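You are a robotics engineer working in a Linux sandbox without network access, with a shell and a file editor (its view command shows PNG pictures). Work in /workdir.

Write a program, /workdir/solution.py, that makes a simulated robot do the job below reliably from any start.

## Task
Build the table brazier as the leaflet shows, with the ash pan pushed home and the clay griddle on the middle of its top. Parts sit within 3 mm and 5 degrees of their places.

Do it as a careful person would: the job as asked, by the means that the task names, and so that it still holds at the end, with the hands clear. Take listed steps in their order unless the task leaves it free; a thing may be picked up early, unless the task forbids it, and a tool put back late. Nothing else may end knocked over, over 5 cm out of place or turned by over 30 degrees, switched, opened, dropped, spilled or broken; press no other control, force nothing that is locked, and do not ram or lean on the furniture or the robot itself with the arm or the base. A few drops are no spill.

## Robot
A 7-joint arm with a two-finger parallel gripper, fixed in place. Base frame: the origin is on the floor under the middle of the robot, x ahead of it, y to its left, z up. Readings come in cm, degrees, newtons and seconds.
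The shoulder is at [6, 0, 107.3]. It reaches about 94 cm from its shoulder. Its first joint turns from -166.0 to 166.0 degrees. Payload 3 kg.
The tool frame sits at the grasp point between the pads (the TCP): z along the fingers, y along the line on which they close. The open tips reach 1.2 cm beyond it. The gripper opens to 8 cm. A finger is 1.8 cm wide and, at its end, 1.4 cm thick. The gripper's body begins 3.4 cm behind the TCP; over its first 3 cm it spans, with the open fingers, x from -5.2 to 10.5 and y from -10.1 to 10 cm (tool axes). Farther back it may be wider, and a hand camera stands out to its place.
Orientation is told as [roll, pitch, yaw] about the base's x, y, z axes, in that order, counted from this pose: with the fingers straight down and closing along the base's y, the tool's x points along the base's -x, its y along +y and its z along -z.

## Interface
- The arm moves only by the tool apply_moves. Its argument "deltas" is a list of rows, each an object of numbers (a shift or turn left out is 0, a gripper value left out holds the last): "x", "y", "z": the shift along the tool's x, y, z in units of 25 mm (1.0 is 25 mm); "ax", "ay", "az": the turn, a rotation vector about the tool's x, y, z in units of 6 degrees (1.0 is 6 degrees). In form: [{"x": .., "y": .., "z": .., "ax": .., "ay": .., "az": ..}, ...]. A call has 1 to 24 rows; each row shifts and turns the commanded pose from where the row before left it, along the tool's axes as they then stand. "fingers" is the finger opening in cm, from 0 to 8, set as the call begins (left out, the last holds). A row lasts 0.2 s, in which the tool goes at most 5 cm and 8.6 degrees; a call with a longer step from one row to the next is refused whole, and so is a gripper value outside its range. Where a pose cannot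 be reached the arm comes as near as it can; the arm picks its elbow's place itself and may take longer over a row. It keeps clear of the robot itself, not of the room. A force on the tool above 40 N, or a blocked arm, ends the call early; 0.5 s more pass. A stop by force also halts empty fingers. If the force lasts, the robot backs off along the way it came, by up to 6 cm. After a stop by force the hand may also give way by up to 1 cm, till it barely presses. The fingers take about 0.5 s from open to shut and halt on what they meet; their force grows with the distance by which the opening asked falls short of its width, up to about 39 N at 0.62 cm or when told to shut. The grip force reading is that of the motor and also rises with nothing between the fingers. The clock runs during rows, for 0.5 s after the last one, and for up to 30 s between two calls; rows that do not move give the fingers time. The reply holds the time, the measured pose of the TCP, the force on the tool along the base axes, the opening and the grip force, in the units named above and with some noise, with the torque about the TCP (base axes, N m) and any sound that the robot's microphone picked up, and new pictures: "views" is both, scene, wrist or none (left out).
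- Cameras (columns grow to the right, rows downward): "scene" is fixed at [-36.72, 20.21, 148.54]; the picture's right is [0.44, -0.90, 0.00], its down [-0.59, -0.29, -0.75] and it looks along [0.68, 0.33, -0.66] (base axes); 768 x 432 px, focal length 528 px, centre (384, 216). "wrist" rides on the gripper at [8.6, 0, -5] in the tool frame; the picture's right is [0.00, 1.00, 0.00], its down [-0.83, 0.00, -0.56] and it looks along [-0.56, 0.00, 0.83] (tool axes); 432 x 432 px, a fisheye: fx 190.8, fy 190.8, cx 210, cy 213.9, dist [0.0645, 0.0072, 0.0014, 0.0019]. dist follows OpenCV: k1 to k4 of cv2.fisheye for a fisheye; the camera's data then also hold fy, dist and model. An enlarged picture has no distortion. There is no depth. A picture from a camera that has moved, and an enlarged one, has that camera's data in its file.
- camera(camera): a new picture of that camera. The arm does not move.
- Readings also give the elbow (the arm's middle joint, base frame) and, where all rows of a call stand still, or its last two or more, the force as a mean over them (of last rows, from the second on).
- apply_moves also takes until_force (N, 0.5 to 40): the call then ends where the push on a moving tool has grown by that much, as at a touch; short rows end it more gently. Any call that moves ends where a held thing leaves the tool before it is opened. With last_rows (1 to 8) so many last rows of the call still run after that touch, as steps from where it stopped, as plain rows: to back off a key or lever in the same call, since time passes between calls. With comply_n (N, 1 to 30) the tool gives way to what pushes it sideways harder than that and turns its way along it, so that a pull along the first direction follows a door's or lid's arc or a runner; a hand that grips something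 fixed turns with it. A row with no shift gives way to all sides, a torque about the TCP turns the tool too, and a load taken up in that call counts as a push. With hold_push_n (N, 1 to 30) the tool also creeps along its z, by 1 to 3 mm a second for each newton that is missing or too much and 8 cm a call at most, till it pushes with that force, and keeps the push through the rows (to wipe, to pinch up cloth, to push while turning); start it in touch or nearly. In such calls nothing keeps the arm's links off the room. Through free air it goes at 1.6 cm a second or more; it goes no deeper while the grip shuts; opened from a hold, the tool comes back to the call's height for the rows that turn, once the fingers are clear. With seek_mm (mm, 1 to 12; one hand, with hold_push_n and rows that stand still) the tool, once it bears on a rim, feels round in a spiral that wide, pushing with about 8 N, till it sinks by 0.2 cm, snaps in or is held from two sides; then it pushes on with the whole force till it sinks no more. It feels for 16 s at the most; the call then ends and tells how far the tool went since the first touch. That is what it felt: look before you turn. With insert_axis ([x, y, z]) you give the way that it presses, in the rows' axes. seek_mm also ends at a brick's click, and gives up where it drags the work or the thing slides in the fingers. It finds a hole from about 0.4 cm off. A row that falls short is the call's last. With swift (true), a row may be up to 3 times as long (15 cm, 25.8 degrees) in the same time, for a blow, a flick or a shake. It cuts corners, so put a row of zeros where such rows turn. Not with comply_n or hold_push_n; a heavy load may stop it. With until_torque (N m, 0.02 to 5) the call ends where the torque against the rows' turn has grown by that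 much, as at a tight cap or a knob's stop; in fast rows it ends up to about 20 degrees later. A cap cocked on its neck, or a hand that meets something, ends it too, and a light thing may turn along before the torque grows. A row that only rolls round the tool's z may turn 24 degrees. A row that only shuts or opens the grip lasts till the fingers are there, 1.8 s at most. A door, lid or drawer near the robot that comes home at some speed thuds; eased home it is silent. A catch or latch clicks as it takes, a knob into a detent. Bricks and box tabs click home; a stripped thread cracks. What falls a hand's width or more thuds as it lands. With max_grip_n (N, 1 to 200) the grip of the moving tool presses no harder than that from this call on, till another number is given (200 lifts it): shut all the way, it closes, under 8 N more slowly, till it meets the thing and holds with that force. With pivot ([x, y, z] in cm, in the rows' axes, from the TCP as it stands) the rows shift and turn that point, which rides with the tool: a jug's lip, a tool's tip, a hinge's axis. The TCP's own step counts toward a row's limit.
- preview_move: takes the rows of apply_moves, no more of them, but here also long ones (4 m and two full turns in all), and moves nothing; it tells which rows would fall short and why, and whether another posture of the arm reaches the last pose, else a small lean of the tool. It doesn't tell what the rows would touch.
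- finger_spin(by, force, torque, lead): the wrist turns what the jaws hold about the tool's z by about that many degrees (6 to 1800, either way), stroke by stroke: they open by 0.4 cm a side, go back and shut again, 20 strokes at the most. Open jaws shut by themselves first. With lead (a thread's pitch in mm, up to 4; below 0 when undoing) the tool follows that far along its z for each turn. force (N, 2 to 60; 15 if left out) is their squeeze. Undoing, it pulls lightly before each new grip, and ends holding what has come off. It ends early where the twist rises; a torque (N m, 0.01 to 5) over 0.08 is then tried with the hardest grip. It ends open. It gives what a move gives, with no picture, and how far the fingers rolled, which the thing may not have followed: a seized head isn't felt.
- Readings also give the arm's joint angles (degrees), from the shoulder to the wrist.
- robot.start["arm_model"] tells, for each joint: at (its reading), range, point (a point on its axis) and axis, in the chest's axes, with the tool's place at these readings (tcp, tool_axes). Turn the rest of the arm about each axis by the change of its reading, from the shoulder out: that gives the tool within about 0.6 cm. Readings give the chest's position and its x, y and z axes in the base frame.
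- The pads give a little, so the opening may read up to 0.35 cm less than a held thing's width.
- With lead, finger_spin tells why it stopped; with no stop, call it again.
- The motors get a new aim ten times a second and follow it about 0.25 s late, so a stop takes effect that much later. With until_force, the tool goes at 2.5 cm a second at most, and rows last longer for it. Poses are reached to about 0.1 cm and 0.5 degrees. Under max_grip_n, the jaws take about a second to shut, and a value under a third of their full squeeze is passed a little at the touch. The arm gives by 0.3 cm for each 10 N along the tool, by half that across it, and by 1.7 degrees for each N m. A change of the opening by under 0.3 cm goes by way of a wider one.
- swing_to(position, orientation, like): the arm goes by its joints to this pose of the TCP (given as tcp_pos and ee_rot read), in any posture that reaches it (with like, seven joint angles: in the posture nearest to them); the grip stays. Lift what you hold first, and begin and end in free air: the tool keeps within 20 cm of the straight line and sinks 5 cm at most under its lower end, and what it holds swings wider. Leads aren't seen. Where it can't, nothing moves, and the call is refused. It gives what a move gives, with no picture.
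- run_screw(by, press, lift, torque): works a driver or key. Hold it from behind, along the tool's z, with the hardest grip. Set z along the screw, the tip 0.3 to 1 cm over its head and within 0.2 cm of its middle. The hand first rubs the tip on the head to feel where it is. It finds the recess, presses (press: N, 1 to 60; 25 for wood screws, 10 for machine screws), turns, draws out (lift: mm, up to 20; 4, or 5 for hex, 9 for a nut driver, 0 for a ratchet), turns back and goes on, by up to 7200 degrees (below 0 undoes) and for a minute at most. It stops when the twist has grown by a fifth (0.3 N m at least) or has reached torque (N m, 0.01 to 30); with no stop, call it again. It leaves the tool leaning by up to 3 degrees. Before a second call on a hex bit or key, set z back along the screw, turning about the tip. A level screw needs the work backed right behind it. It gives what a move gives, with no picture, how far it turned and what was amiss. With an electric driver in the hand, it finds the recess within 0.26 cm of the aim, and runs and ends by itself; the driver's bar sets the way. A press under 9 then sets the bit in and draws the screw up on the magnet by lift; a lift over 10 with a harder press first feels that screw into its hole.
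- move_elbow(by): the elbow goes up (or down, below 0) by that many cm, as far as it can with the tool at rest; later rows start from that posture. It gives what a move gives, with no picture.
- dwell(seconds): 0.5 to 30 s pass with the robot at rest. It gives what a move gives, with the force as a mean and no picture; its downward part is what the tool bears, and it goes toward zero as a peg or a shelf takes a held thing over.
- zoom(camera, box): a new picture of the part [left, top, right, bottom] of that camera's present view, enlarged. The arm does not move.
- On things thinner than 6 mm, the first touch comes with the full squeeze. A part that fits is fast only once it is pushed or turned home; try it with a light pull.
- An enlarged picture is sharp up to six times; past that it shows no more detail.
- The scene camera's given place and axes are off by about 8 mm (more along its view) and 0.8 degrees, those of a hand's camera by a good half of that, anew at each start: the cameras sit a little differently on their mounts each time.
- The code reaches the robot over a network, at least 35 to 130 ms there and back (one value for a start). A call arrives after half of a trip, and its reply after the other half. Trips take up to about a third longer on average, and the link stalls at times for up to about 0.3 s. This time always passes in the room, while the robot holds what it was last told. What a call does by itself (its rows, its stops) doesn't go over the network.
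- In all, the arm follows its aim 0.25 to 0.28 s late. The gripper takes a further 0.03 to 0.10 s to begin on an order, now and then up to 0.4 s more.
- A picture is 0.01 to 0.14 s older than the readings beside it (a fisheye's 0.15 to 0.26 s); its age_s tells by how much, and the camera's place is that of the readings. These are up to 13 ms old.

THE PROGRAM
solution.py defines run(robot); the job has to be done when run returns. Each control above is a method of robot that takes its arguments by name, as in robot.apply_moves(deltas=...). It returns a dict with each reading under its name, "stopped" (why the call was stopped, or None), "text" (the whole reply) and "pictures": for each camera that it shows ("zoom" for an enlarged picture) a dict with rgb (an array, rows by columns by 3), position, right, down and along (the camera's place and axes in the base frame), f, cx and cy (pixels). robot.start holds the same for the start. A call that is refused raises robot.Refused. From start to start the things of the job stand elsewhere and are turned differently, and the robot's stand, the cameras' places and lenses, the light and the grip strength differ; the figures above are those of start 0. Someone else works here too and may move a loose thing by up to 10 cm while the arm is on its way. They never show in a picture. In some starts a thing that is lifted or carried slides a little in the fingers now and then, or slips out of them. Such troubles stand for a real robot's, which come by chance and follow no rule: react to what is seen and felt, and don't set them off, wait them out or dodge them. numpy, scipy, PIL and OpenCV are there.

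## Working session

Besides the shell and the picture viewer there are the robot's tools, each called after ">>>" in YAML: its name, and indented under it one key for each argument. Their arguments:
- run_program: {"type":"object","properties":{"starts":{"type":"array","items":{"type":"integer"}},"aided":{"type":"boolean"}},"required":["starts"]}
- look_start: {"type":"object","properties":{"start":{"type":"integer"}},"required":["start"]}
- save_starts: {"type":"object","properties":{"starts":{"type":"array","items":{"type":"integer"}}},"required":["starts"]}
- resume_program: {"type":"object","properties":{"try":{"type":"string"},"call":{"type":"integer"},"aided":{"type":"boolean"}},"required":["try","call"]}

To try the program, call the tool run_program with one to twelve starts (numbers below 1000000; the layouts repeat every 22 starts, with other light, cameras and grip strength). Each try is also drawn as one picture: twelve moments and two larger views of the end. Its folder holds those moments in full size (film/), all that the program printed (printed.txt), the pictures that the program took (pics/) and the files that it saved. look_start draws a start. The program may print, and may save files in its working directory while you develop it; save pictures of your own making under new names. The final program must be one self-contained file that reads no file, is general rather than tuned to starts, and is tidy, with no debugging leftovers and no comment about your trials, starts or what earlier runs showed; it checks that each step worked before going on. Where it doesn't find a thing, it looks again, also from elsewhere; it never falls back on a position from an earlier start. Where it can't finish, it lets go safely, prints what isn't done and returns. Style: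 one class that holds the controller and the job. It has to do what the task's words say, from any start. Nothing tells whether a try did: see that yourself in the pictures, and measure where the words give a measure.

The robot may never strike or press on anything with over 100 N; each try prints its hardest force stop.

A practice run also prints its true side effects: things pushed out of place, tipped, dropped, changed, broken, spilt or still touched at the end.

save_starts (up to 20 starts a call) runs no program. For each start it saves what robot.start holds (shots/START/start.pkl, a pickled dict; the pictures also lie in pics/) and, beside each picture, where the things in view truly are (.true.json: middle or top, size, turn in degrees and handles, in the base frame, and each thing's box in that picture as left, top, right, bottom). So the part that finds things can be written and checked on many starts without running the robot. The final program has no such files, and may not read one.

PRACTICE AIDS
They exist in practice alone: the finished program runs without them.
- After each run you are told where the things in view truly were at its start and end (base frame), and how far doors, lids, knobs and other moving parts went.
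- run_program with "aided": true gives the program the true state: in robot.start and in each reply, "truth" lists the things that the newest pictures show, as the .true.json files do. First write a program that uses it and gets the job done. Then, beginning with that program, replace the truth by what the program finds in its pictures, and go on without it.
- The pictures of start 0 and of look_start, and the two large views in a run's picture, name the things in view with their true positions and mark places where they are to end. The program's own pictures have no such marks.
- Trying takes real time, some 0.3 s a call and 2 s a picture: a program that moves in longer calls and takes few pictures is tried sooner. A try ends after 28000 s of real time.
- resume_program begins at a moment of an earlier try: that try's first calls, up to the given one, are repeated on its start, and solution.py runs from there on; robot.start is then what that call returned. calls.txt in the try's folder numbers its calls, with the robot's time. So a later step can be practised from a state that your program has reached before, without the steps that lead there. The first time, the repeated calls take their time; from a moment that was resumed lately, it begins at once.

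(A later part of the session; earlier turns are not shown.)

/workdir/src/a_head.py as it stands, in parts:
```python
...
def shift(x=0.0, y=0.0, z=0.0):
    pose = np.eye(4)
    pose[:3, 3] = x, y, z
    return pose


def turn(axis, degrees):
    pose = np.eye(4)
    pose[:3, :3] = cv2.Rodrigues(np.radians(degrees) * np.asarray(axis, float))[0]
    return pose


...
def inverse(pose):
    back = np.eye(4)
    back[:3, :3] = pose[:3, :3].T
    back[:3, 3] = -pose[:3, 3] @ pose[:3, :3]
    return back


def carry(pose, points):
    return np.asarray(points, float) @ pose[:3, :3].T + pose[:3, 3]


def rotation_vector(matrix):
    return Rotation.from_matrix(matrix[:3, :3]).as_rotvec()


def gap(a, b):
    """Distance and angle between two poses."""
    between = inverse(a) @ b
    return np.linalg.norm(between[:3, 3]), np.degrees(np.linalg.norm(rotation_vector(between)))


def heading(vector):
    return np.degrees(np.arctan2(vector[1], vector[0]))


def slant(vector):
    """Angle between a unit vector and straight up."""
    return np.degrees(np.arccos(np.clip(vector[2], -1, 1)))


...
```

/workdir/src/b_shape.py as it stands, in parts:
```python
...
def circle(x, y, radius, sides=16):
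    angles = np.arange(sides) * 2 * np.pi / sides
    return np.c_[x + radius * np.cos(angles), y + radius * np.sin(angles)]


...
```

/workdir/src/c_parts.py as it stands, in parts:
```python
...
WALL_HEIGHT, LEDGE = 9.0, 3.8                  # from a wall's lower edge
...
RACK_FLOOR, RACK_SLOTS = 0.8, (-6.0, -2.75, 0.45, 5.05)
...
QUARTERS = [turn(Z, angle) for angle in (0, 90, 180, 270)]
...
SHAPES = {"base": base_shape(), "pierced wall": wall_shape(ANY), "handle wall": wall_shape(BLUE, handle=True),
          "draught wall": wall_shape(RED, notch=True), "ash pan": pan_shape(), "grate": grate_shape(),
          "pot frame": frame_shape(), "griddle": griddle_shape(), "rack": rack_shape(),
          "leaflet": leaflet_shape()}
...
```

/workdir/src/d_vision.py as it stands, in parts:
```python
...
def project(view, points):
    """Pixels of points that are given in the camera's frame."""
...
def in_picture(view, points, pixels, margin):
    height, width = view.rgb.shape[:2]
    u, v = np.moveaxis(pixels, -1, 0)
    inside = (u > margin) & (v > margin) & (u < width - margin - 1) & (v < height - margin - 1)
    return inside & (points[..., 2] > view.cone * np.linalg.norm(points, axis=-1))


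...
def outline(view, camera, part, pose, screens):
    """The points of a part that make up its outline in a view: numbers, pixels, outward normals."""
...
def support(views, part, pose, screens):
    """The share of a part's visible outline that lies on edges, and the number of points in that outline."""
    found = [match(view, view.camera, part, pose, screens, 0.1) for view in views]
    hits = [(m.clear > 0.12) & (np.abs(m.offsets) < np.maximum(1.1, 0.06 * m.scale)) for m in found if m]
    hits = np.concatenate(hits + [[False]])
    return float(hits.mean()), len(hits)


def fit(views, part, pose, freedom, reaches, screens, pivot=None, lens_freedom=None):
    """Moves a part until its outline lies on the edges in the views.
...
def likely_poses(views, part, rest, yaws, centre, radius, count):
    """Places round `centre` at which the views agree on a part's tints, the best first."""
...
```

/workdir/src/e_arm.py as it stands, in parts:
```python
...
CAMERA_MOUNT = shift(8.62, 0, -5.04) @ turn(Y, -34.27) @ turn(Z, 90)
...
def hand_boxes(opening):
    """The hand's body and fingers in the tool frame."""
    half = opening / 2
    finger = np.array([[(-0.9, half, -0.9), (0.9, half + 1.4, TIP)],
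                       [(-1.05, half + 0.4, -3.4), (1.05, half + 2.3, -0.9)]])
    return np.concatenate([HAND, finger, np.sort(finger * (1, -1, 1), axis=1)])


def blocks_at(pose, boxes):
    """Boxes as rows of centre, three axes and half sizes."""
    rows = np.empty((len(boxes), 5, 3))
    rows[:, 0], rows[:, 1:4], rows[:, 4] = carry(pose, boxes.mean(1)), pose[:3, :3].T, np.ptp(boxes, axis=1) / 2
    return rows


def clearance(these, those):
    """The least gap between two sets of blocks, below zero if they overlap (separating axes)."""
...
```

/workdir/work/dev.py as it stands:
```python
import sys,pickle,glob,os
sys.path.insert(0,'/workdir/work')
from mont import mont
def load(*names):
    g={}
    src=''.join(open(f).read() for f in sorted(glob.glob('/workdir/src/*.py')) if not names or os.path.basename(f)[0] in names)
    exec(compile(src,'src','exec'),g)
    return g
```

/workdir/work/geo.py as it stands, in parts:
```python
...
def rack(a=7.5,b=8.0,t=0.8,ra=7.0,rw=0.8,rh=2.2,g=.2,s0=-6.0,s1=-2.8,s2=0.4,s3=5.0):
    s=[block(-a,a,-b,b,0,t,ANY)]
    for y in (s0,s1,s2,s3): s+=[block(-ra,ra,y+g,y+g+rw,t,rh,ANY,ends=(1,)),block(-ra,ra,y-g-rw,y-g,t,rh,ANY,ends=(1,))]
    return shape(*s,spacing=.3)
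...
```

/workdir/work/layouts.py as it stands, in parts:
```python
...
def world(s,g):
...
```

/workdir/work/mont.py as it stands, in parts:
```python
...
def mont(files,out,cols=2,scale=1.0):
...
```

```bash
cd /workdir; cat work/a1.py work/geo.py work/mont.py; ls runs/008_start0 runs/008_start0/pics; cat shots/0/pics/000_scene.true.json | head -c 3000
```

```text
import layouts,time
from dev import *
g=load('a','b','c','d','e');globals().update(g)
arm=arm_from(pickle.load(open('/workdir/shots/0/start.pkl','rb')))
def pinch(at,yaw,tilt,roll=0): return shift(*at)@turn(Z,yaw)@DOWN@turn(Y,tilt)@turn(X,roll)@shift(0,0,-.3)
LY=shift(0,0,HANDLE_UP)@turn(X,-90)
def ends(phi,above):
    h=.3+.9*(np.cos(np.radians(phi))+abs(np.sin(np.radians(phi))))
    return LY@(pinch((0,0,h),90,-phi) if above else pinch((0,0,h),-90,phi))
def bar(yaw,tilt,roll): return LY@pinch((0,0,1.7),yaw,tilt,roll)
def clear(T,op,obs):
    hb=blocks_at(T,hand_boxes(op));return min(clearance(hb,obs),lowest(hb[:6])-74)
for s in range(22):
    W,k=layouts.world(s,g)
    out=f'{s}: '
    for w in W:
        if w.kind=='handle wall' and slant(w.pose[:3,2])>45:
            obs=np.concatenate([blocks_at(o.pose,o.part.boxes) for o in W if o is not w and o.kind!='pierced wall' and not(o.kind=='handle wall' and slant(o.pose[:3,2])<45)])
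            E=[(p,a) for p in(-30,-15,0,10,20,30) for a in(0,1)]
            T=np.array([w.pose@ends(*e) for e in E]);q,room=postures(arm,T)
            ok=[f'{p}{"ba"[a]}' for (p,a),t,r in zip(E,T,room) if r>6 and clear(t,6.6,obs)>.6]
            B=[(y,t,r) for y in(0,180) for t in(-20,0,20,35) for r in(-15,0,15)]
            T=np.array([w.pose@bar(*e) for e in B]);q,room=postures(arm,T)
            nb=sum(r>6 and clear(t,2.0,obs)>.6 for t,r in zip(T,room))
            out+=f"[r{np.hypot(*(w.pose[:2,3]-(6,0))):.0f} ends {' '.join(ok)} | bar {nb}] "
    G=k['grate'];obs=np.concatenate([blocks_at(o.pose,o.part.boxes) for o in W if o.kind in('base','rack','leaflet')])
    B=[(y+d,t) for y in(0,90,180,270) for d in (0,-15,15) for t in(0,10,-10,20,-20,30,40,50)]
    T=np.array([G.pose@pinch((0,0,2.2),*e) for e in B]);t0=time.time();q,room=postures(arm,T);t0=time.time()-t0
    ok=sorted([(abs(b[1]),b[0],int(r)) for b,t,r in zip(B,T,room) if r>0 and clear(t,3.5,obs)>.6])
    out+=f" grate r{np.hypot(*(G.pose[:2,3]-(6,0))):.1f} {ok[:2]} best {max(ok,key=lambda a:a[2]) if ok else None}"
    print(out)
    if s in(0,4,5,18,20,6):
      for side in(90,-90):
        P=k['base'].pose@turn(Z,side)@shift(0,GROOVE,FLOOR);obs=np.concatenate([blocks_at(o.pose,o.part.boxes) for o in W if o.kind not in('handle wall','pierced wall')]);o=''
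        for e in [(p,a) for p in(-15,0,10,20,30) for a in(0,1)]:
            T=np.array([P@shift(0,0,z)@ends(*e) for z in(10.5,8,6,5,4,3,2,1,0)]);q,room=postures(arm,T)
            good=[r>6 and clear(t,7,obs)>.6 and min(clearance(wrist_blocks(arm,j),obs),lowest(wrist_blocks(arm,j))-74)>1 for t,r,j in zip(T,room,q)]
            n=(good+[False]).index(False);o+=f' {e[0]}{"ba"[e[1]]}:{([None]+[10.5,8,6,5,4,3,2,1,0])[n]}'
        print('     side',side,o)
print(t0)
from dev import *
globals().update(load('a','b','d'))
def mkview(p):
    T=np.eye(4);T[:3,:3]=np.c_[p['right'],p['down'],p['along']];T[:3,3]=p['position']
    u,_,v=np.linalg.svd(T[:3,:3]);T[:3,:3]=u@v
    fish=p.get('model')=='fisheye'
    return Record(rgb=cv2.GaussianBlur(p['rgb'].astype(np.float32),(0,0),0.7),raw=p['rgb'],f=p['f'],cx=p['cx'],cy=p['cy'],dist=p['dist'] if fish else None,cone=np.cos(np.radians(61)),nominal=T,tag=p['tag'],grip=p['grip'],kind=p['kind'])
MOUNT=np.eye(4);a=np.radians(34.27);MOUNT[:3,:3]=np.c_[Y,[-np.cos(a),0,-np.sin(a)],[-np.sin(a),0,np.cos(a)]];MOUNT[:3,3]=8.62,0,-5.04
def handscreen(v):
    g=v.grip/2
    return (v.nominal@inverse(MOUNT),np.array([[(-3,-10,-10),(3,10,-3)],[(-1.5,g-.5,-3),(1.5,g+2.6,1.6)],[(-1.5,-g-2.6,-3),(1.5,-g+.5,1.6)]]))
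def devfit(views,objs,cal,freecal=True,reaches=(0.8,0.5,0.3,0.2,0.12,0.08,0.06,0.05),perview=False,verbose=True):
    """objs: Record(make,par,free,pose,dof,tags)"""
    groups=sorted(set(v.tag for v in views)); pv={g:np.eye(4) for g in groups}
    for it,reach in enumerate(reaches):
        n=6;sl=[]
        for o in objs:
            o.part=o.make(**o.par); o.d=[]
            for k in o.free:
                for e in (1e-4,-1e-4):
                    q=o.make(**{**o.par,k:o.par[k]+e})
                    if len(q.points)==len(o.part.points): break
                o.d.append((q.points-o.part.points)/e)
            sl.append(n);n+=6+len(o.free)
        npv=n;n+=6*len(groups)
        H=np.zeros((n,n));g=np.zeros(n);res={}
        for v in views:
            cam=v.nominal@pv[v.tag]@cal
            for o,s0 in zip(objs,sl):
                if o.tags and not any(v.tag.startswith(t) for t in o.tags): continue
                scr=[handscreen(v)]+[(q.pose,q.part.boxes) for q in objs if q is not o]
                idx,px,nr,sc=outline(v,cam,o.part,o.pose,scr)
                if len(idx)<3: continue
                off,cl=find_edges(v,px,nr,o.part.tints[idx],np.maximum(reach*sc,2.5))
                C=inverse(cam)@o.pose;P=o.part.points[idx];Q=carry(C,P)
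                G=np.stack([np.sum((project(v,Q+1e-3*e)-px)*nr,1)/1e-3 for e in np.eye(3)],1)
                J=np.zeros((len(idx),n));J[:,:3]=-G;J[:,3:6]=-np.cross(Q,G)
                k0=npv+6*groups.index(v.tag);J[:,k0:k0+6]=J[:,:6]
                Gw=G@cam[:3,:3].T;J[:,s0:s0+3]=Gw;J[:,s0+3:s0+6]=np.cross(P@o.pose[:3,:3].T,Gw)
                for k,d in enumerate(o.d): J[:,s0+6+k]=np.sum((d[idx]@C[:3,:3].T)*G,1)
                c=np.maximum(reach*sc*0.5,1.0)
                w=cl/(1+(off/c)**2)**2/(1+(sc*0.012)**2)
                H+=J.T@(J*w[:,None]);g+=J.T@(w*off)
                m=cl>0.3
                res.setdefault(v.tag,[]).append((off/sc)[m])
        pr=np.zeros(n);pr[:6]=[5,5,5,2e4,2e4,2e4] if freecal else 1e12
        pr[npv:]=np.tile([400]*3+[1e6]*3,len(groups)) if perview else 1e13
        for k,gname in enumerate(groups):
            cur=np.r_[pv[gname][:3,3],rotation_vector(pv[gname])];g[npv+6*k:npv+6*k+6]-=pr[npv+6*k:npv+6*k+6]*cur*perview
        for o,s0 in zip(objs,sl):
            pr[s0:s0+6]=np.where(o.dof,[1,1,1,50,50,50],1e12);pr[s0+6:s0+6+len(o.free)]=5
        x=np.linalg.solve(H+np.diag(pr),g)
        cal=cal@nudge(x[:6])
        for k,gname in enumerate(groups): pv[gname]=pv[gname]@nudge(x[npv+6*k:npv+6*k+6])
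        for o,s0 in zip(objs,sl):
            N=nudge(x[s0:s0+6]);o.pose=o.pose.copy();o.pose[:3,:3]=N[:3,:3]@o.pose[:3,:3];o.pose[:3,3]+=x[s0:s0+3]
            for k,key in enumerate(o.free): o.par[key]+=x[s0+6+k]
    if verbose:
        print('cal',cal[:3,3].round(3),np.degrees(rotation_vector(cal)).round(2))
        print('res',{t:(len(np.concatenate(r)),round(float(np.median(np.abs(np.concatenate(r)))),4)) for t,r in res.items()})
        if perview:
            for k,T in pv.items(): print('  pv',k,T[:3,3].round(3),np.degrees(rotation_vector(T)).round(3))
        for o in objs:
            print(o.make.__name__,o.pose[:3,3].round(3),Rotation.from_matrix(o.pose[:3,:3]).as_euler('xyz',degrees=True).round(2),{k:round(float(o.par[k]),3) for k in o.free})
    for v in views: v.camera=v.nominal@pv[v.tag]@cal
    return cal
def overlay(v,objs,scale=1.0):
    im=cv2.resize(v.raw[...,::-1].copy(),None,fx=scale,fy=scale,interpolation=cv2.INTER_CUBIC)
    for o in objs:
        part=o.make(**o.par)
        idx,px,nr,sc=outline(v,v.camera,part,o.pose,[(q.pose,q.make(**q.par).boxes) for q in objs if q is not o])
        for p in px: cv2.circle(im,tuple(np.round(((p+.5)*scale-.5)*8).astype(int)),8,(0,255,0),-1,cv2.LINE_AA,3)
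    cv2.putText(im,v.tag,(5,20),0,.6,(0,255,255),2)
    return im
import inspect
def obj(make,pose,free='',dof=(1,1,1,0,0,1),tags=None,**kw):
    par={k:p.default for k,p in inspect.signature(make).parameters.items()};par.update(kw)
    return Record(make=make,par=par,free=free.split(),pose=pose,dof=np.array(dof,bool),tags=tags)
def rounded(h,r):
    return np.concatenate([np.array([(sx*(h-r)+r*np.cos(a),sy*(h-r)+r*np.sin(a)) for a in np.radians(q*90+np.array([0,45,90]))]) for q,(sx,sy) in enumerate([(1,1),(-1,1),(-1,-1),(1,-1)])])
def base(h=7.8,z0=1.2,z1=1.6,ay=10.5,ax=5.0,pi=5.8,po=7.4,pt=10.9,pin=6.9,pr=0.3,ph=11.9,g0=6.4,g1=6.8,gd=6.4,rx=4.35,ry0=-5,ry1=5.5):
    o=list(map(tuple,rounded(h,0.8)));o=o[:9]+[(-ax,-h),(-ax,-ay),(ax,-ay),(ax,-h)]+o[9:]
    s=[prism(o,z0,z1,IRON,blocks=[(-h,h,-h,h),(-ax,ax,-ay,-h)])]
    for q in range(4):
        T=turn(Z,90*q)
        s+=[block(pi,po,pi,po,z1,pt,IRON,place=T,ends=(1,)),prism(circle(pin,pin,pr,12),pt,ph-0.1,ANY,place=T,ends=(1,))]
    return shape(*s,spacing=0.2)
UP=turn(X,90)
def plate(c=0.3): return [(-6.3+c,0),(6.3-c,0),(6.3,c),(6.3,9),(-6.3,9),(-6.3,c)]
def hwall(c=0.3,cz=0.4,hx=2.4,hy=1.8,hz=6.8,hr=0.25,lx=4.0,ly=1.35,l0=3.8,l1=4.1,t=0.1):
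    o=[(-6.3+c,0),(6.3-c,0),(6.3,cz),(6.3,9),(-6.3,9),(-6.3,cz)]
    s=[prism(o,-t,t,BLUE,place=UP),block(-lx,lx,-ly,-t,l0,l1,BLUE),
       prism(circle(0,0,hr,12),-hx+.45,hx-.45,METAL,place=shift(0,hy,hz)@turn(Y,90),ends=())]
    for k in (-1,1): s.append(prism(circle(0,0,hr,12),t,hy-.45,METAL,place=shift(k*hx,0,hz)@turn(X,-90),ends=()))
    return shape(*s,spacing=.2)
def dwall(nx=4.3,nz=3.0,t=0.1):
    c=.3;o=[(-6.3+c,0),(-nx,0),(-nx,nz),(nx,nz),(nx,0),(6.3-c,0),(6.3,.4),(6.3,9),(-6.3,9),(-6.3,.4)]
    return shape(prism(o,-t,t,RED,place=UP,blocks=[(-6.3,6.3,nz,9),(-6.3,-nx,0,nz),(nx,6.3,0,nz)]),spacing=.2)
def pwall(t=.1): return shape(prism(plate(),-t,t,ANY,place=UP),spacing=.2)
def pan(w=4.0,l=12.0,h=2.4,fw=4.8,ft=0.3,fh=3.4,f0=0.0,kw=0.7,kl=2.5,k0=0.6,k1=2.8):
    return shape(block(-w,w,0,l,0,h,METAL),block(-fw,fw,-ft,0,f0,fh,RED),block(-kw,kw,-ft-kl,-ft,k0,k1,CLAY),spacing=.2)
def grate(h=6.3,n=5.65,t=0.4,fx=1.3,fy=0.4,fh=3.0,sp=1.55,sw=0.4,s0=1.0,s1=5.0):
    o=[];
    for q in range(4): o+=[tuple(carry(turn(Z,90*q),(*p,0))[:2]) for p in ((h,n),(n,n),(n,h))]
    holes=[rectangle(k*sp-sw,k*sp+sw,a,b) for k in range(-3,4) for a,b in ((s0,s1),(-s1,-s0))]
    return shape(prism(o,0,t,IRON,holes=holes),block(-fx,fx,-fy,fy,t,fh,IRON,ends=(1,)),spacing=.2)
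def frame(h=7.8,i=5.0,t=0.3,hp=6.95,hr=0.45,t0=5.1,t1=7.8,tw=0.3,th=2.1):
    holes=[rounded(i,.3)]+[circle(a*hp,b*hp,hr,12) for a in(-1,1) for b in (-1,1)]
    return shape(prism(rounded(h,.5),0,t,RED,holes=holes,blocks=[(-h,h,i,h),(-h,h,-h,-i),(i,h,-i,i),(-h,-i,-i,i)]),*[block(t0,t1,-tw,tw,t,th,RED,place=turn(Z,90*q),ends=(1,)) for q in range(4)],spacing=.2)
def griddle(r=8.15,z0=1.0,z1=1.4,l0=7.3,l1=8.3,lw=1.6,lh=3.0):
    return shape(prism(circle(0,0,r,72),z0,z1,CLAY,blocks=[(-5.5,5.5,-5.5,5.5)]),*[block(l0,l1,-lw,lw,z1,lh,CLAY,place=turn(Z,q),ends=(1,)) for q in (0,180)],spacing=.25)
def rack(a=7.5,b=8.0,t=0.8,ra=7.0,rw=0.8,rh=2.2,g=.2,s0=-6.0,s1=-2.8,s2=0.4,s3=5.0):
    s=[block(-a,a,-b,b,0,t,ANY)]
    for y in (s0,s1,s2,s3): s+=[block(-ra,ra,y+g,y+g+rw,t,rh,ANY,ends=(1,)),block(-ra,ra,y-g-rw,y-g,t,rh,ANY,ends=(1,))]
    return shape(*s,spacing=.3)
def at(x,y,z,yaw): return shift(x,y,z)@turn(Z,yaw)
def ortho(v,T,x0,x1,y0,y1,z,k=150,tick=.2,gamma=.7):
    xs=np.arange(x0,x1,1/k);ys=np.arange(y0,y1,1/k);G=np.stack(np.meshgrid(xs,ys)+(np.full((len(ys),len(xs)),z),),-1)
    im=sample(v.raw.astype(np.float32),project(v,carry(inverse(v.camera)@T,G)))
    im=np.clip(255*(im/255)**gamma,0,255).astype(np.uint8)[...,::-1].copy()
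    for t in np.arange(np.ceil(x0/tick)*tick,x1,tick): u=int((t-x0)*k);cv2.line(im,(u,0),(u,12),(0,0,255));cv2.putText(im,f'{t:g}'[:4],(u-10,22),0,.33,(0,0,255))
    for t in np.arange(np.ceil(y0/tick)*tick,y1,tick): u=int((t-y0)*k);cv2.line(im,(0,u),(12,u),(0,0,255));cv2.putText(im,f'{t:g}'[:4],(14,u+3),0,.33,(0,0,255))
    return im
import cv2,sys,numpy as np
def mont(files,out,cols=2,scale=1.0):
    ims=[cv2.imread(f) if isinstance(f,str) else f for f in files]
    ims=[cv2.resize(i,None,fx=scale,fy=scale,interpolation=cv2.INTER_AREA if scale<1 else cv2.INTER_CUBIC) for i in ims]
    h=max(i.shape[0] for i in ims);w=max(i.shape[1] for i in ims)
    rows=(len(ims)+cols-1)//cols
    o=np.zeros((rows*h,cols*w,3),np.uint8)
    for k,i in enumerate(ims):
        r,c=divmod(k,cols);o[r*h:r*h+i.shape[0],c*w:c*w+i.shape[1]]=i
    cv2.imwrite(out,o)
if __name__=='__main__':
    mont(sys.argv[4:],sys.argv[1],int(sys.argv[2]),float(sys.argv[3]))
runs/008_start0:
calls.txt
film
film.png
log.pkl
pics
printed.txt
solution.py

runs/008_start0/pics:
000_scene.json
000_scene.png
000_wrist.json
000_wrist.png
001_wrist.json
001_wrist.png
002_wrist.json
002_wrist.png
004_zoom.json
004_zoom.png
005_wrist.json
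005_wrist.png
006_zoom.json
006_zoom.png
007_wrist.json
007_wrist.png
009_zoom.json
009_zoom.png
010_wrist.json
010_wrist.png
011_zoom.json
011_zoom.png
012_wrist.json
012_wrist.png
014_wrist.json
014_wrist.png
015_wrist.json
015_wrist.png
{"time_s": 0.0, "things": [{"name": "pierced wall", "centre": [43.0, 47.6, 79.3], "size": [12.6, 0.2, 9.0], "yaw": -9.0, "tilt": 0, "foot_top_z": [74.8, 83.8], "box": [419, 174, 453, 237]}, {"name": "handle wall", "centre": [43.5, 50.8, 79.3], "size": [12.6, 3.4, 9.0], "yaw": -9.0, "tilt": 2, "foot_top_z": [74.8, 83.9], "box": [406, 170, 441, 227]}, {"name": "handle wall", "centre": [36.1, 67.9, 75.5], "size": [12.6, 3.4, 9.0], "yaw": -96.0, "tilt": 105, "foot_top_z": [72.7, 78.2], "box": [299, 191, 369, 238]}, {"name": "draught wall", "centre": [42.5, 44.3, 79.3], "size": [12.6, 0.2, 9.0], "yaw": -9.0, "tilt": 2, "foot_top_z": [74.8, 83.8], "box": [433, 180, 468, 243]}, {"name": "ash pan", "centre": [60.7, 46.4, 75.7], "size": [9.6, 14.8, 3.4], "yaw": -4.0, "tilt": 0, "foot_top_z": [74.0, 77.4], "box": [432, 157, 500, 200]}, {"name": "fire grate", "centre": [57.2, 72.0, 75.5], "size": [12.6, 12.6, 3.0], "yaw": 166.0, "tilt": 0, "foot_top_z": [74.0, 77.0], "box": [328, 144, 397, 185]}, {"name": "pot frame", "centre": [1.0, 67.5, 75.0], "size": [15.6, 15.6, 2.1], "yaw": 0.0, "tilt": 0, "foot_top_z": [74.0, 76.1], "box": [166, 297, 296, 400]}, {"name": "clay griddle", "centre": [2.8, 48.9, 75.5], "size": [16.6, 16.3, 3.0], "yaw": 21.0, "tilt": 0, "foot_top_z": [74.0, 77.0], "box": [280, 324, 386, 424]}, {"name": "wall rack", "centre": [43.5, 50.3, 75.1], "size": [15.0, 16.0, 2.2], "yaw": -9.0, "tilt": 0, "foot_top_z": [74.0, 76.2], "box": [373, 188, 474, 257]}, {"name": "brazier base", "centre": [23.5, 54.1, 79.9], "size": [15.6, 18.3, 11.9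], "yaw": 0.0, "tilt": 0, "foot_top_z": [74.0, 85.9], "box": [297, 198, 420, 319]}]}
```

View /workdir/start0/pics/000_scene.png

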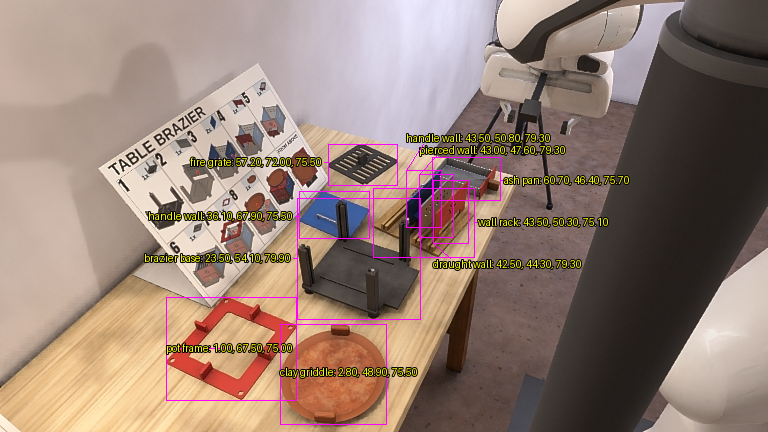

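```bash
cd /workdir/work; cat > show2.py <<'E'
from dev import *
import numpy as np,cv2
for s in map(int,sys.argv[1:]):
    log,truth,am=pickle.load(open(f'../runs/008_start{s}/log.pkl','rb'))
    mont([p['rgb'][...,::-1].copy() for p in log],'m1.png',4)
    print([(p['tag'],p['kind']) for p in log])
E
python3 show2.py 0
```

```text
[('over', 'wrist'), ('cal0', 'wrist'), ('cal0', 'zoom'), ('cal1', 'wrist'), ('cal1', 'zoom'), ('cal2', 'wrist'), ('cal2', 'zoom'), ('cal3', 'wrist'), ('cal3', 'zoom'), ('sur0', 'wrist'), ('sur1', 'wrist'), ('sur2', 'wrist')]
```

View /workdir/work/m1.png

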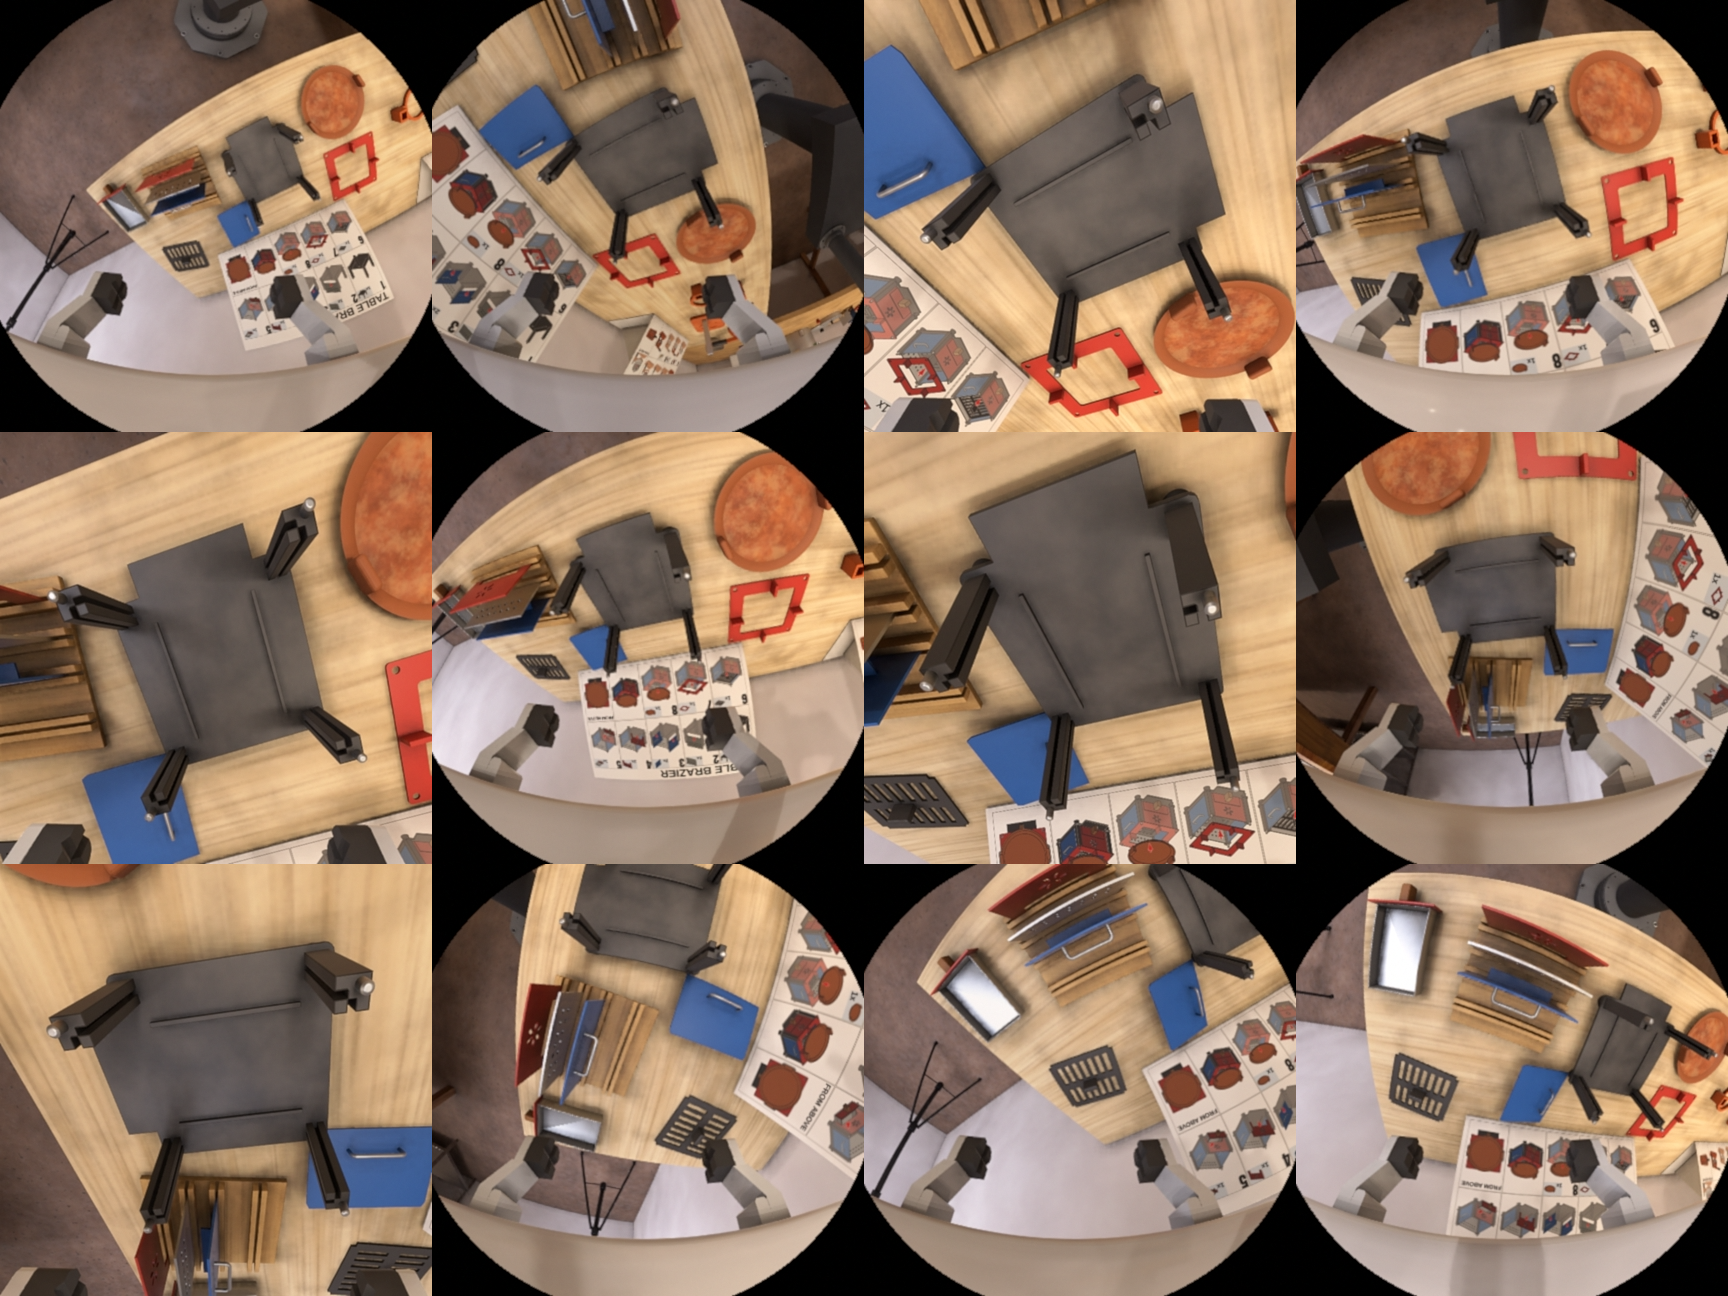

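```bash
cd /workdir/work; cat > det.py <<'E'
import time,layouts
from dev import *
g=load('a','b','c','d','e');globals().update(g)
STARTS=(0,2,3,4,6,8,10,13,14,18,20,21)
def mkview(p,lens=np.eye(4)):
    T=shift(*p['position']);T[:3,:3]=Rotation.from_matrix(np.c_[p['right'],p['down'],p['along']]).as_matrix()
    return Record(rgb=cv2.GaussianBlur(p['rgb'].astype(np.float32),(0,0),0.7),raw=p['rgb'],f=p['f'],cx=p['cx'],cy=p['cy'],dist=p.get('dist') if p.get('model')=='fisheye' else None,
      cone=np.cos(np.radians(61)),nominal=T,camera=T@lens,tag=p.get('tag',''),kind=p.get('kind'),hand=(T@inverse(CAMERA_MOUNT),hand_boxes(p['grip'])[[0,1,6,7,8,9]]))
def overlay(v,things,scale=1.0):
    im=cv2.resize(v.raw[...,::-1].copy(),None,fx=scale,fy=scale,interpolation=cv2.INTER_CUBIC)
    for o in things:
        idx,px,nr,sc=outline(v,v.camera,o.part,o.pose,[v.hand]+[(q.pose,q.part.boxes) for q in things if q is not o])
        for p in px: cv2.circle(im,tuple(np.round(((p+.5)*scale-.5)*8).astype(int)),5,(0,255,0),-1,cv2.LINE_AA,3)
    cv2.putText(im,v.tag,(5,20),0,.6,(0,255,255),2)
    return im
def getlog(s): 
    log,truth,am=pickle.load(open(f'/workdir/runs/008_start{s}/log.pkl','rb'))
    return [mkview(p) for p in log]
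def desc(P): return f'{P[0,3]:.2f} {P[1,3]:.2f} {P[2,3]:.2f} yaw {heading(P[:3,0]):.1f} sl {slant(P[:3,2]):.1f}'
if __name__=='__main__':
  out={}
  for s in STARTS:
    V=getlog(s);W,k=layouts.world(s,g)
    t0=time.time()
    ov=V[:1];c=ov[0].hand[0][:3,3]*(1,1,0)+(0,0,74)
    C=likely_poses(ov,SHAPES['base'],np.eye(4),np.arange(0,360,10),c,25,8)
    t1=time.time();R=[]
    for P in C:
        P,_=fit(ov,SHAPES['base'],P,(3,3,1,.1,.1,20),(1.5,1.2,.8,.6,.4,.3,.2),[])
        R.append((support(ov,SHAPES['base'],P,[])[0],P))
    R.sort(key=lambda r:-r[0])
    print(s,'%.2f %.2f'%(t1-t0,time.time()-t1),[(round(a,2),np.round(gap(P,k['base'].pose),1).tolist()) for a,P in R[:5]])
    P=R[0][1];cal=[v for v in V if v.tag.startswith('cal')]
    t0=time.time()
    P,lens=fit(cal,SHAPES['base'],P,(2,2,2,.01,.01,10),(1.2,1,.8,.6,.5,.4,.3,.2,.15,.1,.08,.06,.05),[],lens_freedom=(.5,.5,.5,1,1,1))
    for v in V: v.camera=v.nominal@lens
    print('   ',desc(P),lens[:3,3].round(2),np.degrees(rotation_vector(lens)).round(2),support(cal,SHAPES['base'],P,[]),'%.2f'%(time.time()-t0))
    out[s]=(P,lens)
  pickle.dump(out,open('lens.pkl','wb'))
E
python3 det.py
```

```text
0 0.30 0.17 [(0.89, [1.1, 0.3]), (0.75, [1.0, 89.8]), (0.74, [0.9, 90.2]), (0.74, [1.0, 179.8]), (0.27, [3.1, 169.5])]
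    23.44 55.52 73.95 yaw -0.1 sl 0.0 [ 0.68 -0.13  0.56] [-0.57 -0.04 -0.19] (0.8363501115794694, 4033) 0.36
2 0.28 0.16 [(0.88, [0.3, 0.3]), (0.74, [0.3, 89.6]), (0.72, [0.3, 90.3]), (0.72, [0.3, 179.7]), (0.23, [1.6, 160.7])]
    28.50 50.58 74.04 yaw 0.0 sl 0.0 [-0.14 -0.14 -0.2 ] [-0.22 -0.15 -0.27] (0.8769831584085916, 4097) 0.35
3 0.25 0.17 [(0.9, [0.4, 0.3]), (0.18, [1.4, 119.9]), (0.17, [2.5, 151.4]), (0.16, [1.0, 29.6]), (0.15, [3.3, 125.9])]
    23.44 50.52 73.97 yaw -0.2 sl 0.1 [ 0.03 -0.03  0.05] [0.72 0.15 0.5 ] (0.8721017202692596, 4011) 0.35
4 0.27 0.17 [(0.87, [0.8, 0.1]), (0.35, [2.4, 179.9]), (0.19, [2.3, 120.2]), (0.17, [2.1, 30.1]), (0.14, [2.1, 151.1])]
    23.52 45.60 74.10 yaw 0.3 sl 0.0 [-0.65 -0.05 -0.25] [-0.05  0.23 -0.28] (0.843385455448002, 4029) 0.36
6 0.25 0.24 [(0.25, [2.2, 117.2]), (0.19, [2.1, 151.8]), (0.19, [2.2, 139.8]), (0.16, [1.3, 39.9]), (0.15, [1.3, 50.6])]
    31.72 44.31 74.19 yaw 117.0 sl 0.0 [ 0.14 -0.06 -0.01] [-0.   -0.01 -0.48] (0.12185592185592185, 4095) 0.37
8 0.26 0.17 [(0.94, [0.6, 0.3]), (0.8, [0.5, 89.6]), (0.77, [0.6, 179.7]), (0.77, [0.6, 90.2]), (0.3, [3.3, 179.0])]
    28.51 45.37 73.93 yaw 0.1 sl 0.0 [0.02 0.03 0.25] [ 0.    0.37 -0.12] (0.8533529845246868, 4071) 0.35
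10 0.26 0.17 [(0.84, [0.2, 0.3]), (0.68, [0.3, 89.6]), (0.68, [0.4, 89.4]), (0.24, [2.5, 171.1]), (0.22, [2.7, 74.5])]
    48.69 22.59 73.85 yaw -44.9 sl 0.0 [-0.31 -0.12 -0.2 ] [-0.16  0.29 -0.24] (0.8439450686641697, 4005) 0.33
13 0.24 0.16 [(0.87, [0.8, 0.3]), (0.25, [1.9, 163.2]), (0.19, [2.0, 120.9]), (0.17, [3.2, 152.8]), (0.17, [1.1, 31.1])]
    28.50 50.58 73.97 yaw 0.0 sl 0.0 [ 0.13  0.21 -0.63] [-0.37  0.03 -0.06] (0.8768328445747801, 4092) 0.33
14 0.24 0.16 [(0.26, [2.1, 164.0]), (0.22, [2.8, 29.7]), (0.21, [1.0, 40.3]), (0.17, [2.9, 129.0]), (0.17, [1.2, 47.7])]
    32.98 43.68 74.60 yaw -167.2 sl 0.0 [-0.62  0.88 -0.49] [0.01 1.03 2.16] (0.19361856417693982, 4137) 0.34
18 0.24 0.15 [(0.8, [1.3, 0.5]), (0.7, [1.2, 179.3]), (0.32, [1.0, 15.9]), (0.23, [1.9, 19.2]), (0.23, [2.3, 159.0])]
    33.46 55.40 74.00 yaw 0.3 sl 0.0 [-0.02 -0.12  0.92] [-0.47  0.08 -0.84] (0.8341081477856619, 4087) 0.37
20 0.24 0.16 [(0.94, [0.8, 0.2]), (0.8, [0.8, 179.7]), (0.78, [0.8, 90.3]), (0.24, [2.5, 167.1]), (0.21, [2.7, 165.5])]
    38.26 47.30 73.90 yaw -45.1 sl 0.0 [-0.   -0.5   0.27] [-0.1  -0.21  0.22] (0.9138407435317759, 3981) 0.34
21 0.26 0.17 [(0.9, [0.7, 0.4]), (0.28, [3.5, 59.0]), (0.26, [2.0, 16.8]), (0.19, [3.1, 151.4]), (0.18, [3.3, 173.2])]
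    28.55 55.51 73.96 yaw -0.4 sl 0.0 [0.29 0.01 0.17] [-0.54 -0.16  0.26] (0.8479804161566707, 4085) 0.35
```

```bash
cd /workdir/work; cat > ../src/f_find.py <<'E'


# ---------------------------------------------------------------- finding the parts

ROUGH, FINE = (1.5, 1.1, 0.8, 0.6, 0.4, 0.3, 0.2), (0.5, 0.4, 0.3, 0.2, 0.15, 0.1, 0.07, 0.05)
FLAT, IN_SLOT, PROPPED = (2, 2, 0.05, 0.1, 0.1, 15), (1.5, 1.5, 0.05, 3, 0.1, 10), (2, 2, 1, 10, 8, 15)
IN_RACK = shift(z=RACK_FLOOR)
HANDLE_ON_TOP = shift(0, 4.35, 2.43) @ turn(X, 105)
RESTS = {"base": [(np.eye(4), 360)], "ash pan": [(shift(y=-4.65), 360)], "grate": [(np.eye(4), 180)],
         "pot frame": [(np.eye(4), 90)], "griddle": [(np.eye(4), 180)], "draught wall": [(IN_RACK, 180)],
         "handle wall": [(IN_RACK, 360), (HANDLE_ON_TOP, 360)]}


def thing(kind, pose):
    return Record(kind=kind, part=SHAPES[kind], pose=pose, placed=False)


def middle(item):
    return carry(item.pose, (item.part.boxes.min((0, 1)) + item.part.boxes.max((0, 1))) / 2)


def lies(item):
    return item.kind.endswith("wall") and slant(item.pose[:3, 2]) > 30


def screens_of(things, *left_out):
    return [(other.pose, other.part.boxes) for other in things if all(other is not item for item in left_out)]


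def settled(views, item, reaches, screens):
    """The item as it fits the views best, resting as it does now, with its share of matched outline."""
    if lies(item):
        freedom, pivot = PROPPED, item.pose @ shift(z=WALL_HEIGHT / 2) @ turn(X, -90)
    elif item.kind.endswith("wall"):
        freedom, pivot = IN_SLOT, item.pose
    else:
        freedom, pivot = FLAT, shift(*middle(item))
    result = thing(item.kind, fit(views, item.part, item.pose, freedom, reaches, screens, pivot)[0])
    share, count = support(views, item.part, result.pose, screens)
    result.score = share * count / (count + 15)
    return result


def twins(item):
    """Poses in which a part looks nearly as it does in this one."""
    if item.kind == "griddle":
        moves = [turn(Z, angle) for angle in range(0, 180, 12)]
    elif item.kind in ("base", "grate"):
        moves = QUARTERS
    elif item.kind == "handle wall" and lies(item):
        about = shift(*middle(item))
        return [about @ quarter @ inverse(about) @ item.pose for quarter in QUARTERS]
    elif item.kind == "handle wall":
        moves = QUARTERS[::2]
    else:
        moves = QUARTERS[:1]
    return [item.pose @ move for move in moves]


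def nearest(views, point, count):
    """The views that show a point best."""
    def remoteness(view):
        local = carry(inverse(view.camera), point)
        return np.linalg.norm(local) + 100 * (not in_picture(view, local, project(view, local), 25) or local[1] > 0.3 * local[2])
    return sorted(views, key=remoteness)[:count]


def overlaps(item, others):
    blocks = blocks_at(item.pose, item.part.boxes)
    return any(clearance(blocks, blocks_at(other.pose, other.part.boxes)) < -0.7 or other.kind == item.kind
               and np.linalg.norm(middle(other) - middle(item)) < 1.5 for other in others if other.kind != "rack")


def best_of(views, kind, guesses, others):
    """The best of the fits that begin at these guesses, or None."""
    screens = screens_of(others)

    def ranked(poses, reaches):
        items = [thing(kind, pose) for pose in poses]
        items = [settled(nearest(views, middle(item), 4), item, reaches, screens) for item in items]
        return sorted((item for item in items if not overlaps(item, others)), key=lambda item: -item.score)

    first = ranked(guesses, ROUGH)[:2]
    second = ranked([pose for item in first for pose in twins(item)], ROUGH[1:] + FINE[4:6])
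    return second[0] if second else None


def search(views, kind, centre, radius, others):
    """The likeliest part of this kind round a point on the table."""
    wide = [view for view in views if view.dist is not None]
    guesses = [pose for rest, period in RESTS[kind]
               for pose in likely_poses(wide, SHAPES[kind], rest, np.arange(0, period, 10), centre, radius, 20)]
    return best_of(views, kind, guesses, others)


def rack_under(views, wall, others):
    """The rack in which a wall stands."""
    level = shift(*wall.pose[:3, 3]) @ turn(Z, heading(wall.pose[:3, 0]))
    guesses = [level @ half @ shift(0, -slot, -RACK_FLOOR) for half in QUARTERS[::2] for slot in RACK_SLOTS]
    return best_of(views, "rack", guesses, [other for other in others if other.kind != "rack"])


def wall_in(views, kind, rack, others):
    """A wall that stands in one of the rack's free slots."""
    return best_of(views, kind, [rack.pose @ shift(0, slot, RACK_FLOOR) for slot in RACK_SLOTS], others)
E
cat > det2.py <<'E'
from det import *
g=load('a','b','c','d','e','f');globals().update(g)
LENS=pickle.load(open('lens.pkl','rb'))
def err(it,W):
    if it is None: return 'None'
    sym={'griddle':2,'grate':2,'pot frame':4,'draught wall':2,'pierced wall':2}.get(it.kind,1)
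    c=[gap(it.pose@turn(Z,360/sym*i)@shift(0,0,4.5*it.kind.endswith('wall')),w.pose@shift(0,0,4.5*it.kind.endswith('wall'))) for w in W if w.kind==it.kind for i in range(sym)]
    d,a=min(c,key=lambda x:x[0]+x[1]/10) if c else (-1,-1)
    return f'{it.kind} {it.score:.2f} ({d:.1f},{a:.0f})'+(' !!!' if d>1 or a>6 else '')
if __name__=='__main__':
  for s in (list(map(int,sys.argv[1:])) or STARTS):
    V=getlog(s);W,k=layouts.world(s,g)
    t0=time.time()
    ov=V[:1];c=ov[0].hand[0][:3,3]*(1,1,0)+(0,0,74)
    b=search(ov,'base',c,25,[]);o=[err(b,W)]
    cal=[v for v in V if v.tag.startswith('cal')]
    b.pose,lens=fit(cal,b.part,b.pose,(2,2,2,.01,.01,10),(1.2,1,.8,.6,.5,.4,.3,.2,.15,.1,.08,.06,.05),[],lens_freedom=(.5,.5,.5,1,1,1))
    LENS[s]=(b.pose,lens)
    for v in V: v.camera=v.nominal@lens
    F=[v for v in V if v.kind=='wrist']
    T=[b]
    L=thing('leaflet',b.pose@shift(3,20.25,0)@turn(X,62));L.pose=fit(F,L.part,L.pose,(2,2,.1,3,.1,3),(2.5,2)+ROUGH,screens_of(T))[0];T.append(L)
    o.append('leaf '+desc(inverse(b.pose)@L.pose)+' %.2f'%support(F,L.part,L.pose,screens_of(T,L))[0])
    c=carry(b.pose,(10,3,0))
    for kind in ('pot frame','griddle','draught wall','handle wall','handle wall','rack','pierced wall','ash pan','grate'):
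        t1=time.time()
        if kind=='rack': it=rack_under(F,[t for t in T if t.kind=='draught wall'][0],T)
        elif kind=='pierced wall': it=wall_in(F,kind,T[-1],T)
        else: it=search(F,kind,c,45,T)
        o.append(err(it,W)+' %.0fs'%(time.time()-t1))
        if it: T.append(it)
    print(s,'%.0fs'%(time.time()-t0),' | '.join(o),flush=True)
    pickle.dump([(t.kind,t.pose) for t in T],open(f'found{s}.pkl','wb'))
    mont([overlay(v,T) for v in F],f'ov{s}.png',4)
  pickle.dump(LENS,open('lens.pkl','wb'))
E
export OMP_NUM_THREADS=1; python3 det2.py 0 2 3 4 6 8 > o1.txt 2>&1 & python3 det2.py 10 13 14 18 20 21 > o2.txt 2>&1; wait; cat o1.txt o2.txt
```

```text
0 22s base 0.80 (0.8,0) | leaf 3.05 20.31 0.48 yaw -0.0 sl 60.8 0.94 | pot frame 0.83 (0.1,0) 2s | griddle 0.83 (0.1,1) 3s | draught wall 0.53 (0.2,1) 2s | handle wall 0.85 (0.2,1) 4s | handle wall 0.14 (4.3,179) !!! 4s | rack 0.65 (0.2,0) 1s | pierced wall 0.88 (3.4,1) !!! 0s | ash pan 0.53 (0.2,1) 2s | grate 0.86 (0.2,0) 3s
2 24s base 0.87 (0.3,0) | leaf 3.08 20.35 0.45 yaw -0.0 sl 60.9 0.97 | pot frame 0.87 (0.1,0) 2s | griddle 0.90 (0.1,1) 3s | draught wall 0.59 (0.2,1) 2s | handle wall 0.94 (0.1,1) 5s | handle wall 0.60 (0.1,2) 5s | rack 0.71 (0.2,0) 1s | pierced wall 0.87 (7.6,1) !!! 0s | ash pan 0.35 (1.0,1) 2s | grate 0.93 (0.2,0) 3s
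3 23s base 0.86 (0.4,0) | leaf 3.03 20.32 0.44 yaw -0.1 sl 60.4 0.97 | pot frame 0.80 (0.1,0) 2s | griddle 0.84 (0.1,0) 3s | draught wall 0.64 (0.2,1) 2s | handle wall 0.96 (0.1,0) 5s | handle wall 0.64 (0.2,2) 4s | rack 0.69 (0.2,0) 1s | pierced wall 0.85 (3.3,2) !!! 0s | ash pan 0.51 (0.2,0) 2s | grate 0.91 (0.1,0) 3s
4 22s base 0.85 (0.8,0) | leaf 3.03 20.36 0.44 yaw -0.1 sl 60.6 0.95 | pot frame 0.85 (0.2,0) 2s | griddle 0.82 (0.1,1) 3s | draught wall 0.56 (0.2,0) 2s | handle wall 0.88 (0.2,1) 4s | handle wall 0.81 (0.2,6) !!! 4s | rack 0.72 (0.1,0) 1s | pierced wall 0.82 (0.1,0) 0s | ash pan 0.40 (0.2,3) 2s | grate 0.86 (0.1,0) 3s
6 22s base 0.43 (1.5,3) !!! | leaf 3.04 20.32 0.46 yaw -0.0 sl 60.5 0.99 | pot frame 0.89 (0.1,0) 2s | griddle 0.82 (0.1,1) 3s | draught wall 0.56 (0.1,1) 2s | handle wall 0.93 (0.2,2) 4s | handle wall 0.92 (0.1,1) 4s | rack 0.75 (0.1,0) 1s | pierced wall 0.87 (3.3,2) !!! 0s | ash pan 0.19 (15.4,135) !!! 2s | grate 0.87 (0.2,1) 3s
8 22s base 0.91 (0.5,0) | leaf 3.04 20.27 0.50 yaw -0.1 sl 60.5 0.98 | pot frame 0.84 (0.2,0) 2s | griddle 0.81 (0.2,0) 3s | draught wall 0.39 (0.3,1) 2s | handle wall 0.80 (0.2,4) 4s | handle wall 0.78 (0.2,4) 4s | rack 0.76 (0.2,0) 1s | pierced wall 0.79 (3.5,0) !!! 0s | ash pan 0.62 (0.3,1) 2s | grate 0.87 (0.3,0) 3s
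10 22s base 0.82 (0.2,0) | leaf 3.43 20.35 0.50 yaw -0.1 sl 60.3 0.97 | pot frame 0.83 (0.3,0) 2s | griddle 0.85 (0.3,1) 3s | draught wall 0.51 (0.3,1) 2s | handle wall 0.89 (0.3,1) 4s | handle wall 0.73 (0.1,2) 4s | rack 0.68 (0.3,0) 1s | pierced wall 0.80 (3.4,1) !!! 0s | ash pan 0.42 (0.4,3) 2s | grate 0.81 (0.3,0) 3s
13 22s base 0.83 (0.3,1) | leaf 3.06 20.33 0.51 yaw 0.0 sl 60.8 0.97 | pot frame 0.82 (0.1,0) 2s | griddle 0.80 (0.1,0) 3s | draught wall 0.47 (0.2,1) 2s | handle wall 0.53 (0.0,1) 4s | handle wall 0.50 (0.2,2) 5s | rack 0.54 (1.3,179) !!! 1s | pierced wall 0.81 (7.8,1) !!! 0s | ash pan 0.35 (18.5,90) !!! 2s | None 2s
14 23s base 0.77 (0.7,1) | leaf 3.10 20.33 0.41 yaw -0.0 sl 60.5 0.89 | pot frame 0.83 (0.2,0) 2s | griddle 0.84 (0.3,0) 3s | draught wall 0.55 (0.1,2) 2s | handle wall 0.80 (0.2,1) 4s | handle wall 0.60 (0.3,2) 4s | rack 0.65 (0.1,1) 1s | pierced wall 0.78 (3.3,1) !!! 0s | ash pan 0.30 (11.7,91) !!! 2s | grate 0.94 (0.2,0) 3s
18 21s base 0.73 (1.0,1) !!! | leaf 3.02 20.31 0.47 yaw -0.0 sl 60.5 0.94 | pot frame 0.82 (0.3,0) 2s | griddle 0.77 (0.2,1) 3s | draught wall 0.51 (0.1,1) 2s | handle wall 0.85 (0.2,0) 4s | handle wall 0.37 (0.1,4) 4s | rack 0.67 (0.2,0) 1s | pierced wall 0.83 (0.1,2) 0s | None 2s | grate 0.89 (0.1,0) 2s
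20 22s base 0.90 (0.8,0) | leaf 3.08 20.36 0.53 yaw -0.1 sl 61.3 0.80 | pot frame 0.83 (0.3,0) 2s | griddle 0.82 (0.2,2) 3s | draught wall 0.47 (0.2,0) 2s | handle wall 0.94 (0.2,2) 4s | handle wall 0.94 (0.2,1) 4s | rack 0.74 (0.2,1) 1s | pierced wall 0.70 (3.3,1) !!! 0s | ash pan 0.20 (5.0,179) !!! 2s | grate 0.73 (0.4,1) 3s
21 22s base 0.88 (0.7,0) | leaf 3.13 20.40 0.51 yaw -0.1 sl 61.1 0.89 | pot frame 0.79 (0.3,0) 2s | griddle 0.79 (0.2,0) 3s | draught wall 0.48 (0.4,3) 2s | handle wall 0.84 (0.2,0) 4s | handle wall 0.53 (0.1,2) 4s | rack 0.51 (1.5,180) !!! 1s | pierced wall 0.83 (3.5,2) !!! 0s | None 2s | grate 0.95 (0.2,1) 3s
```

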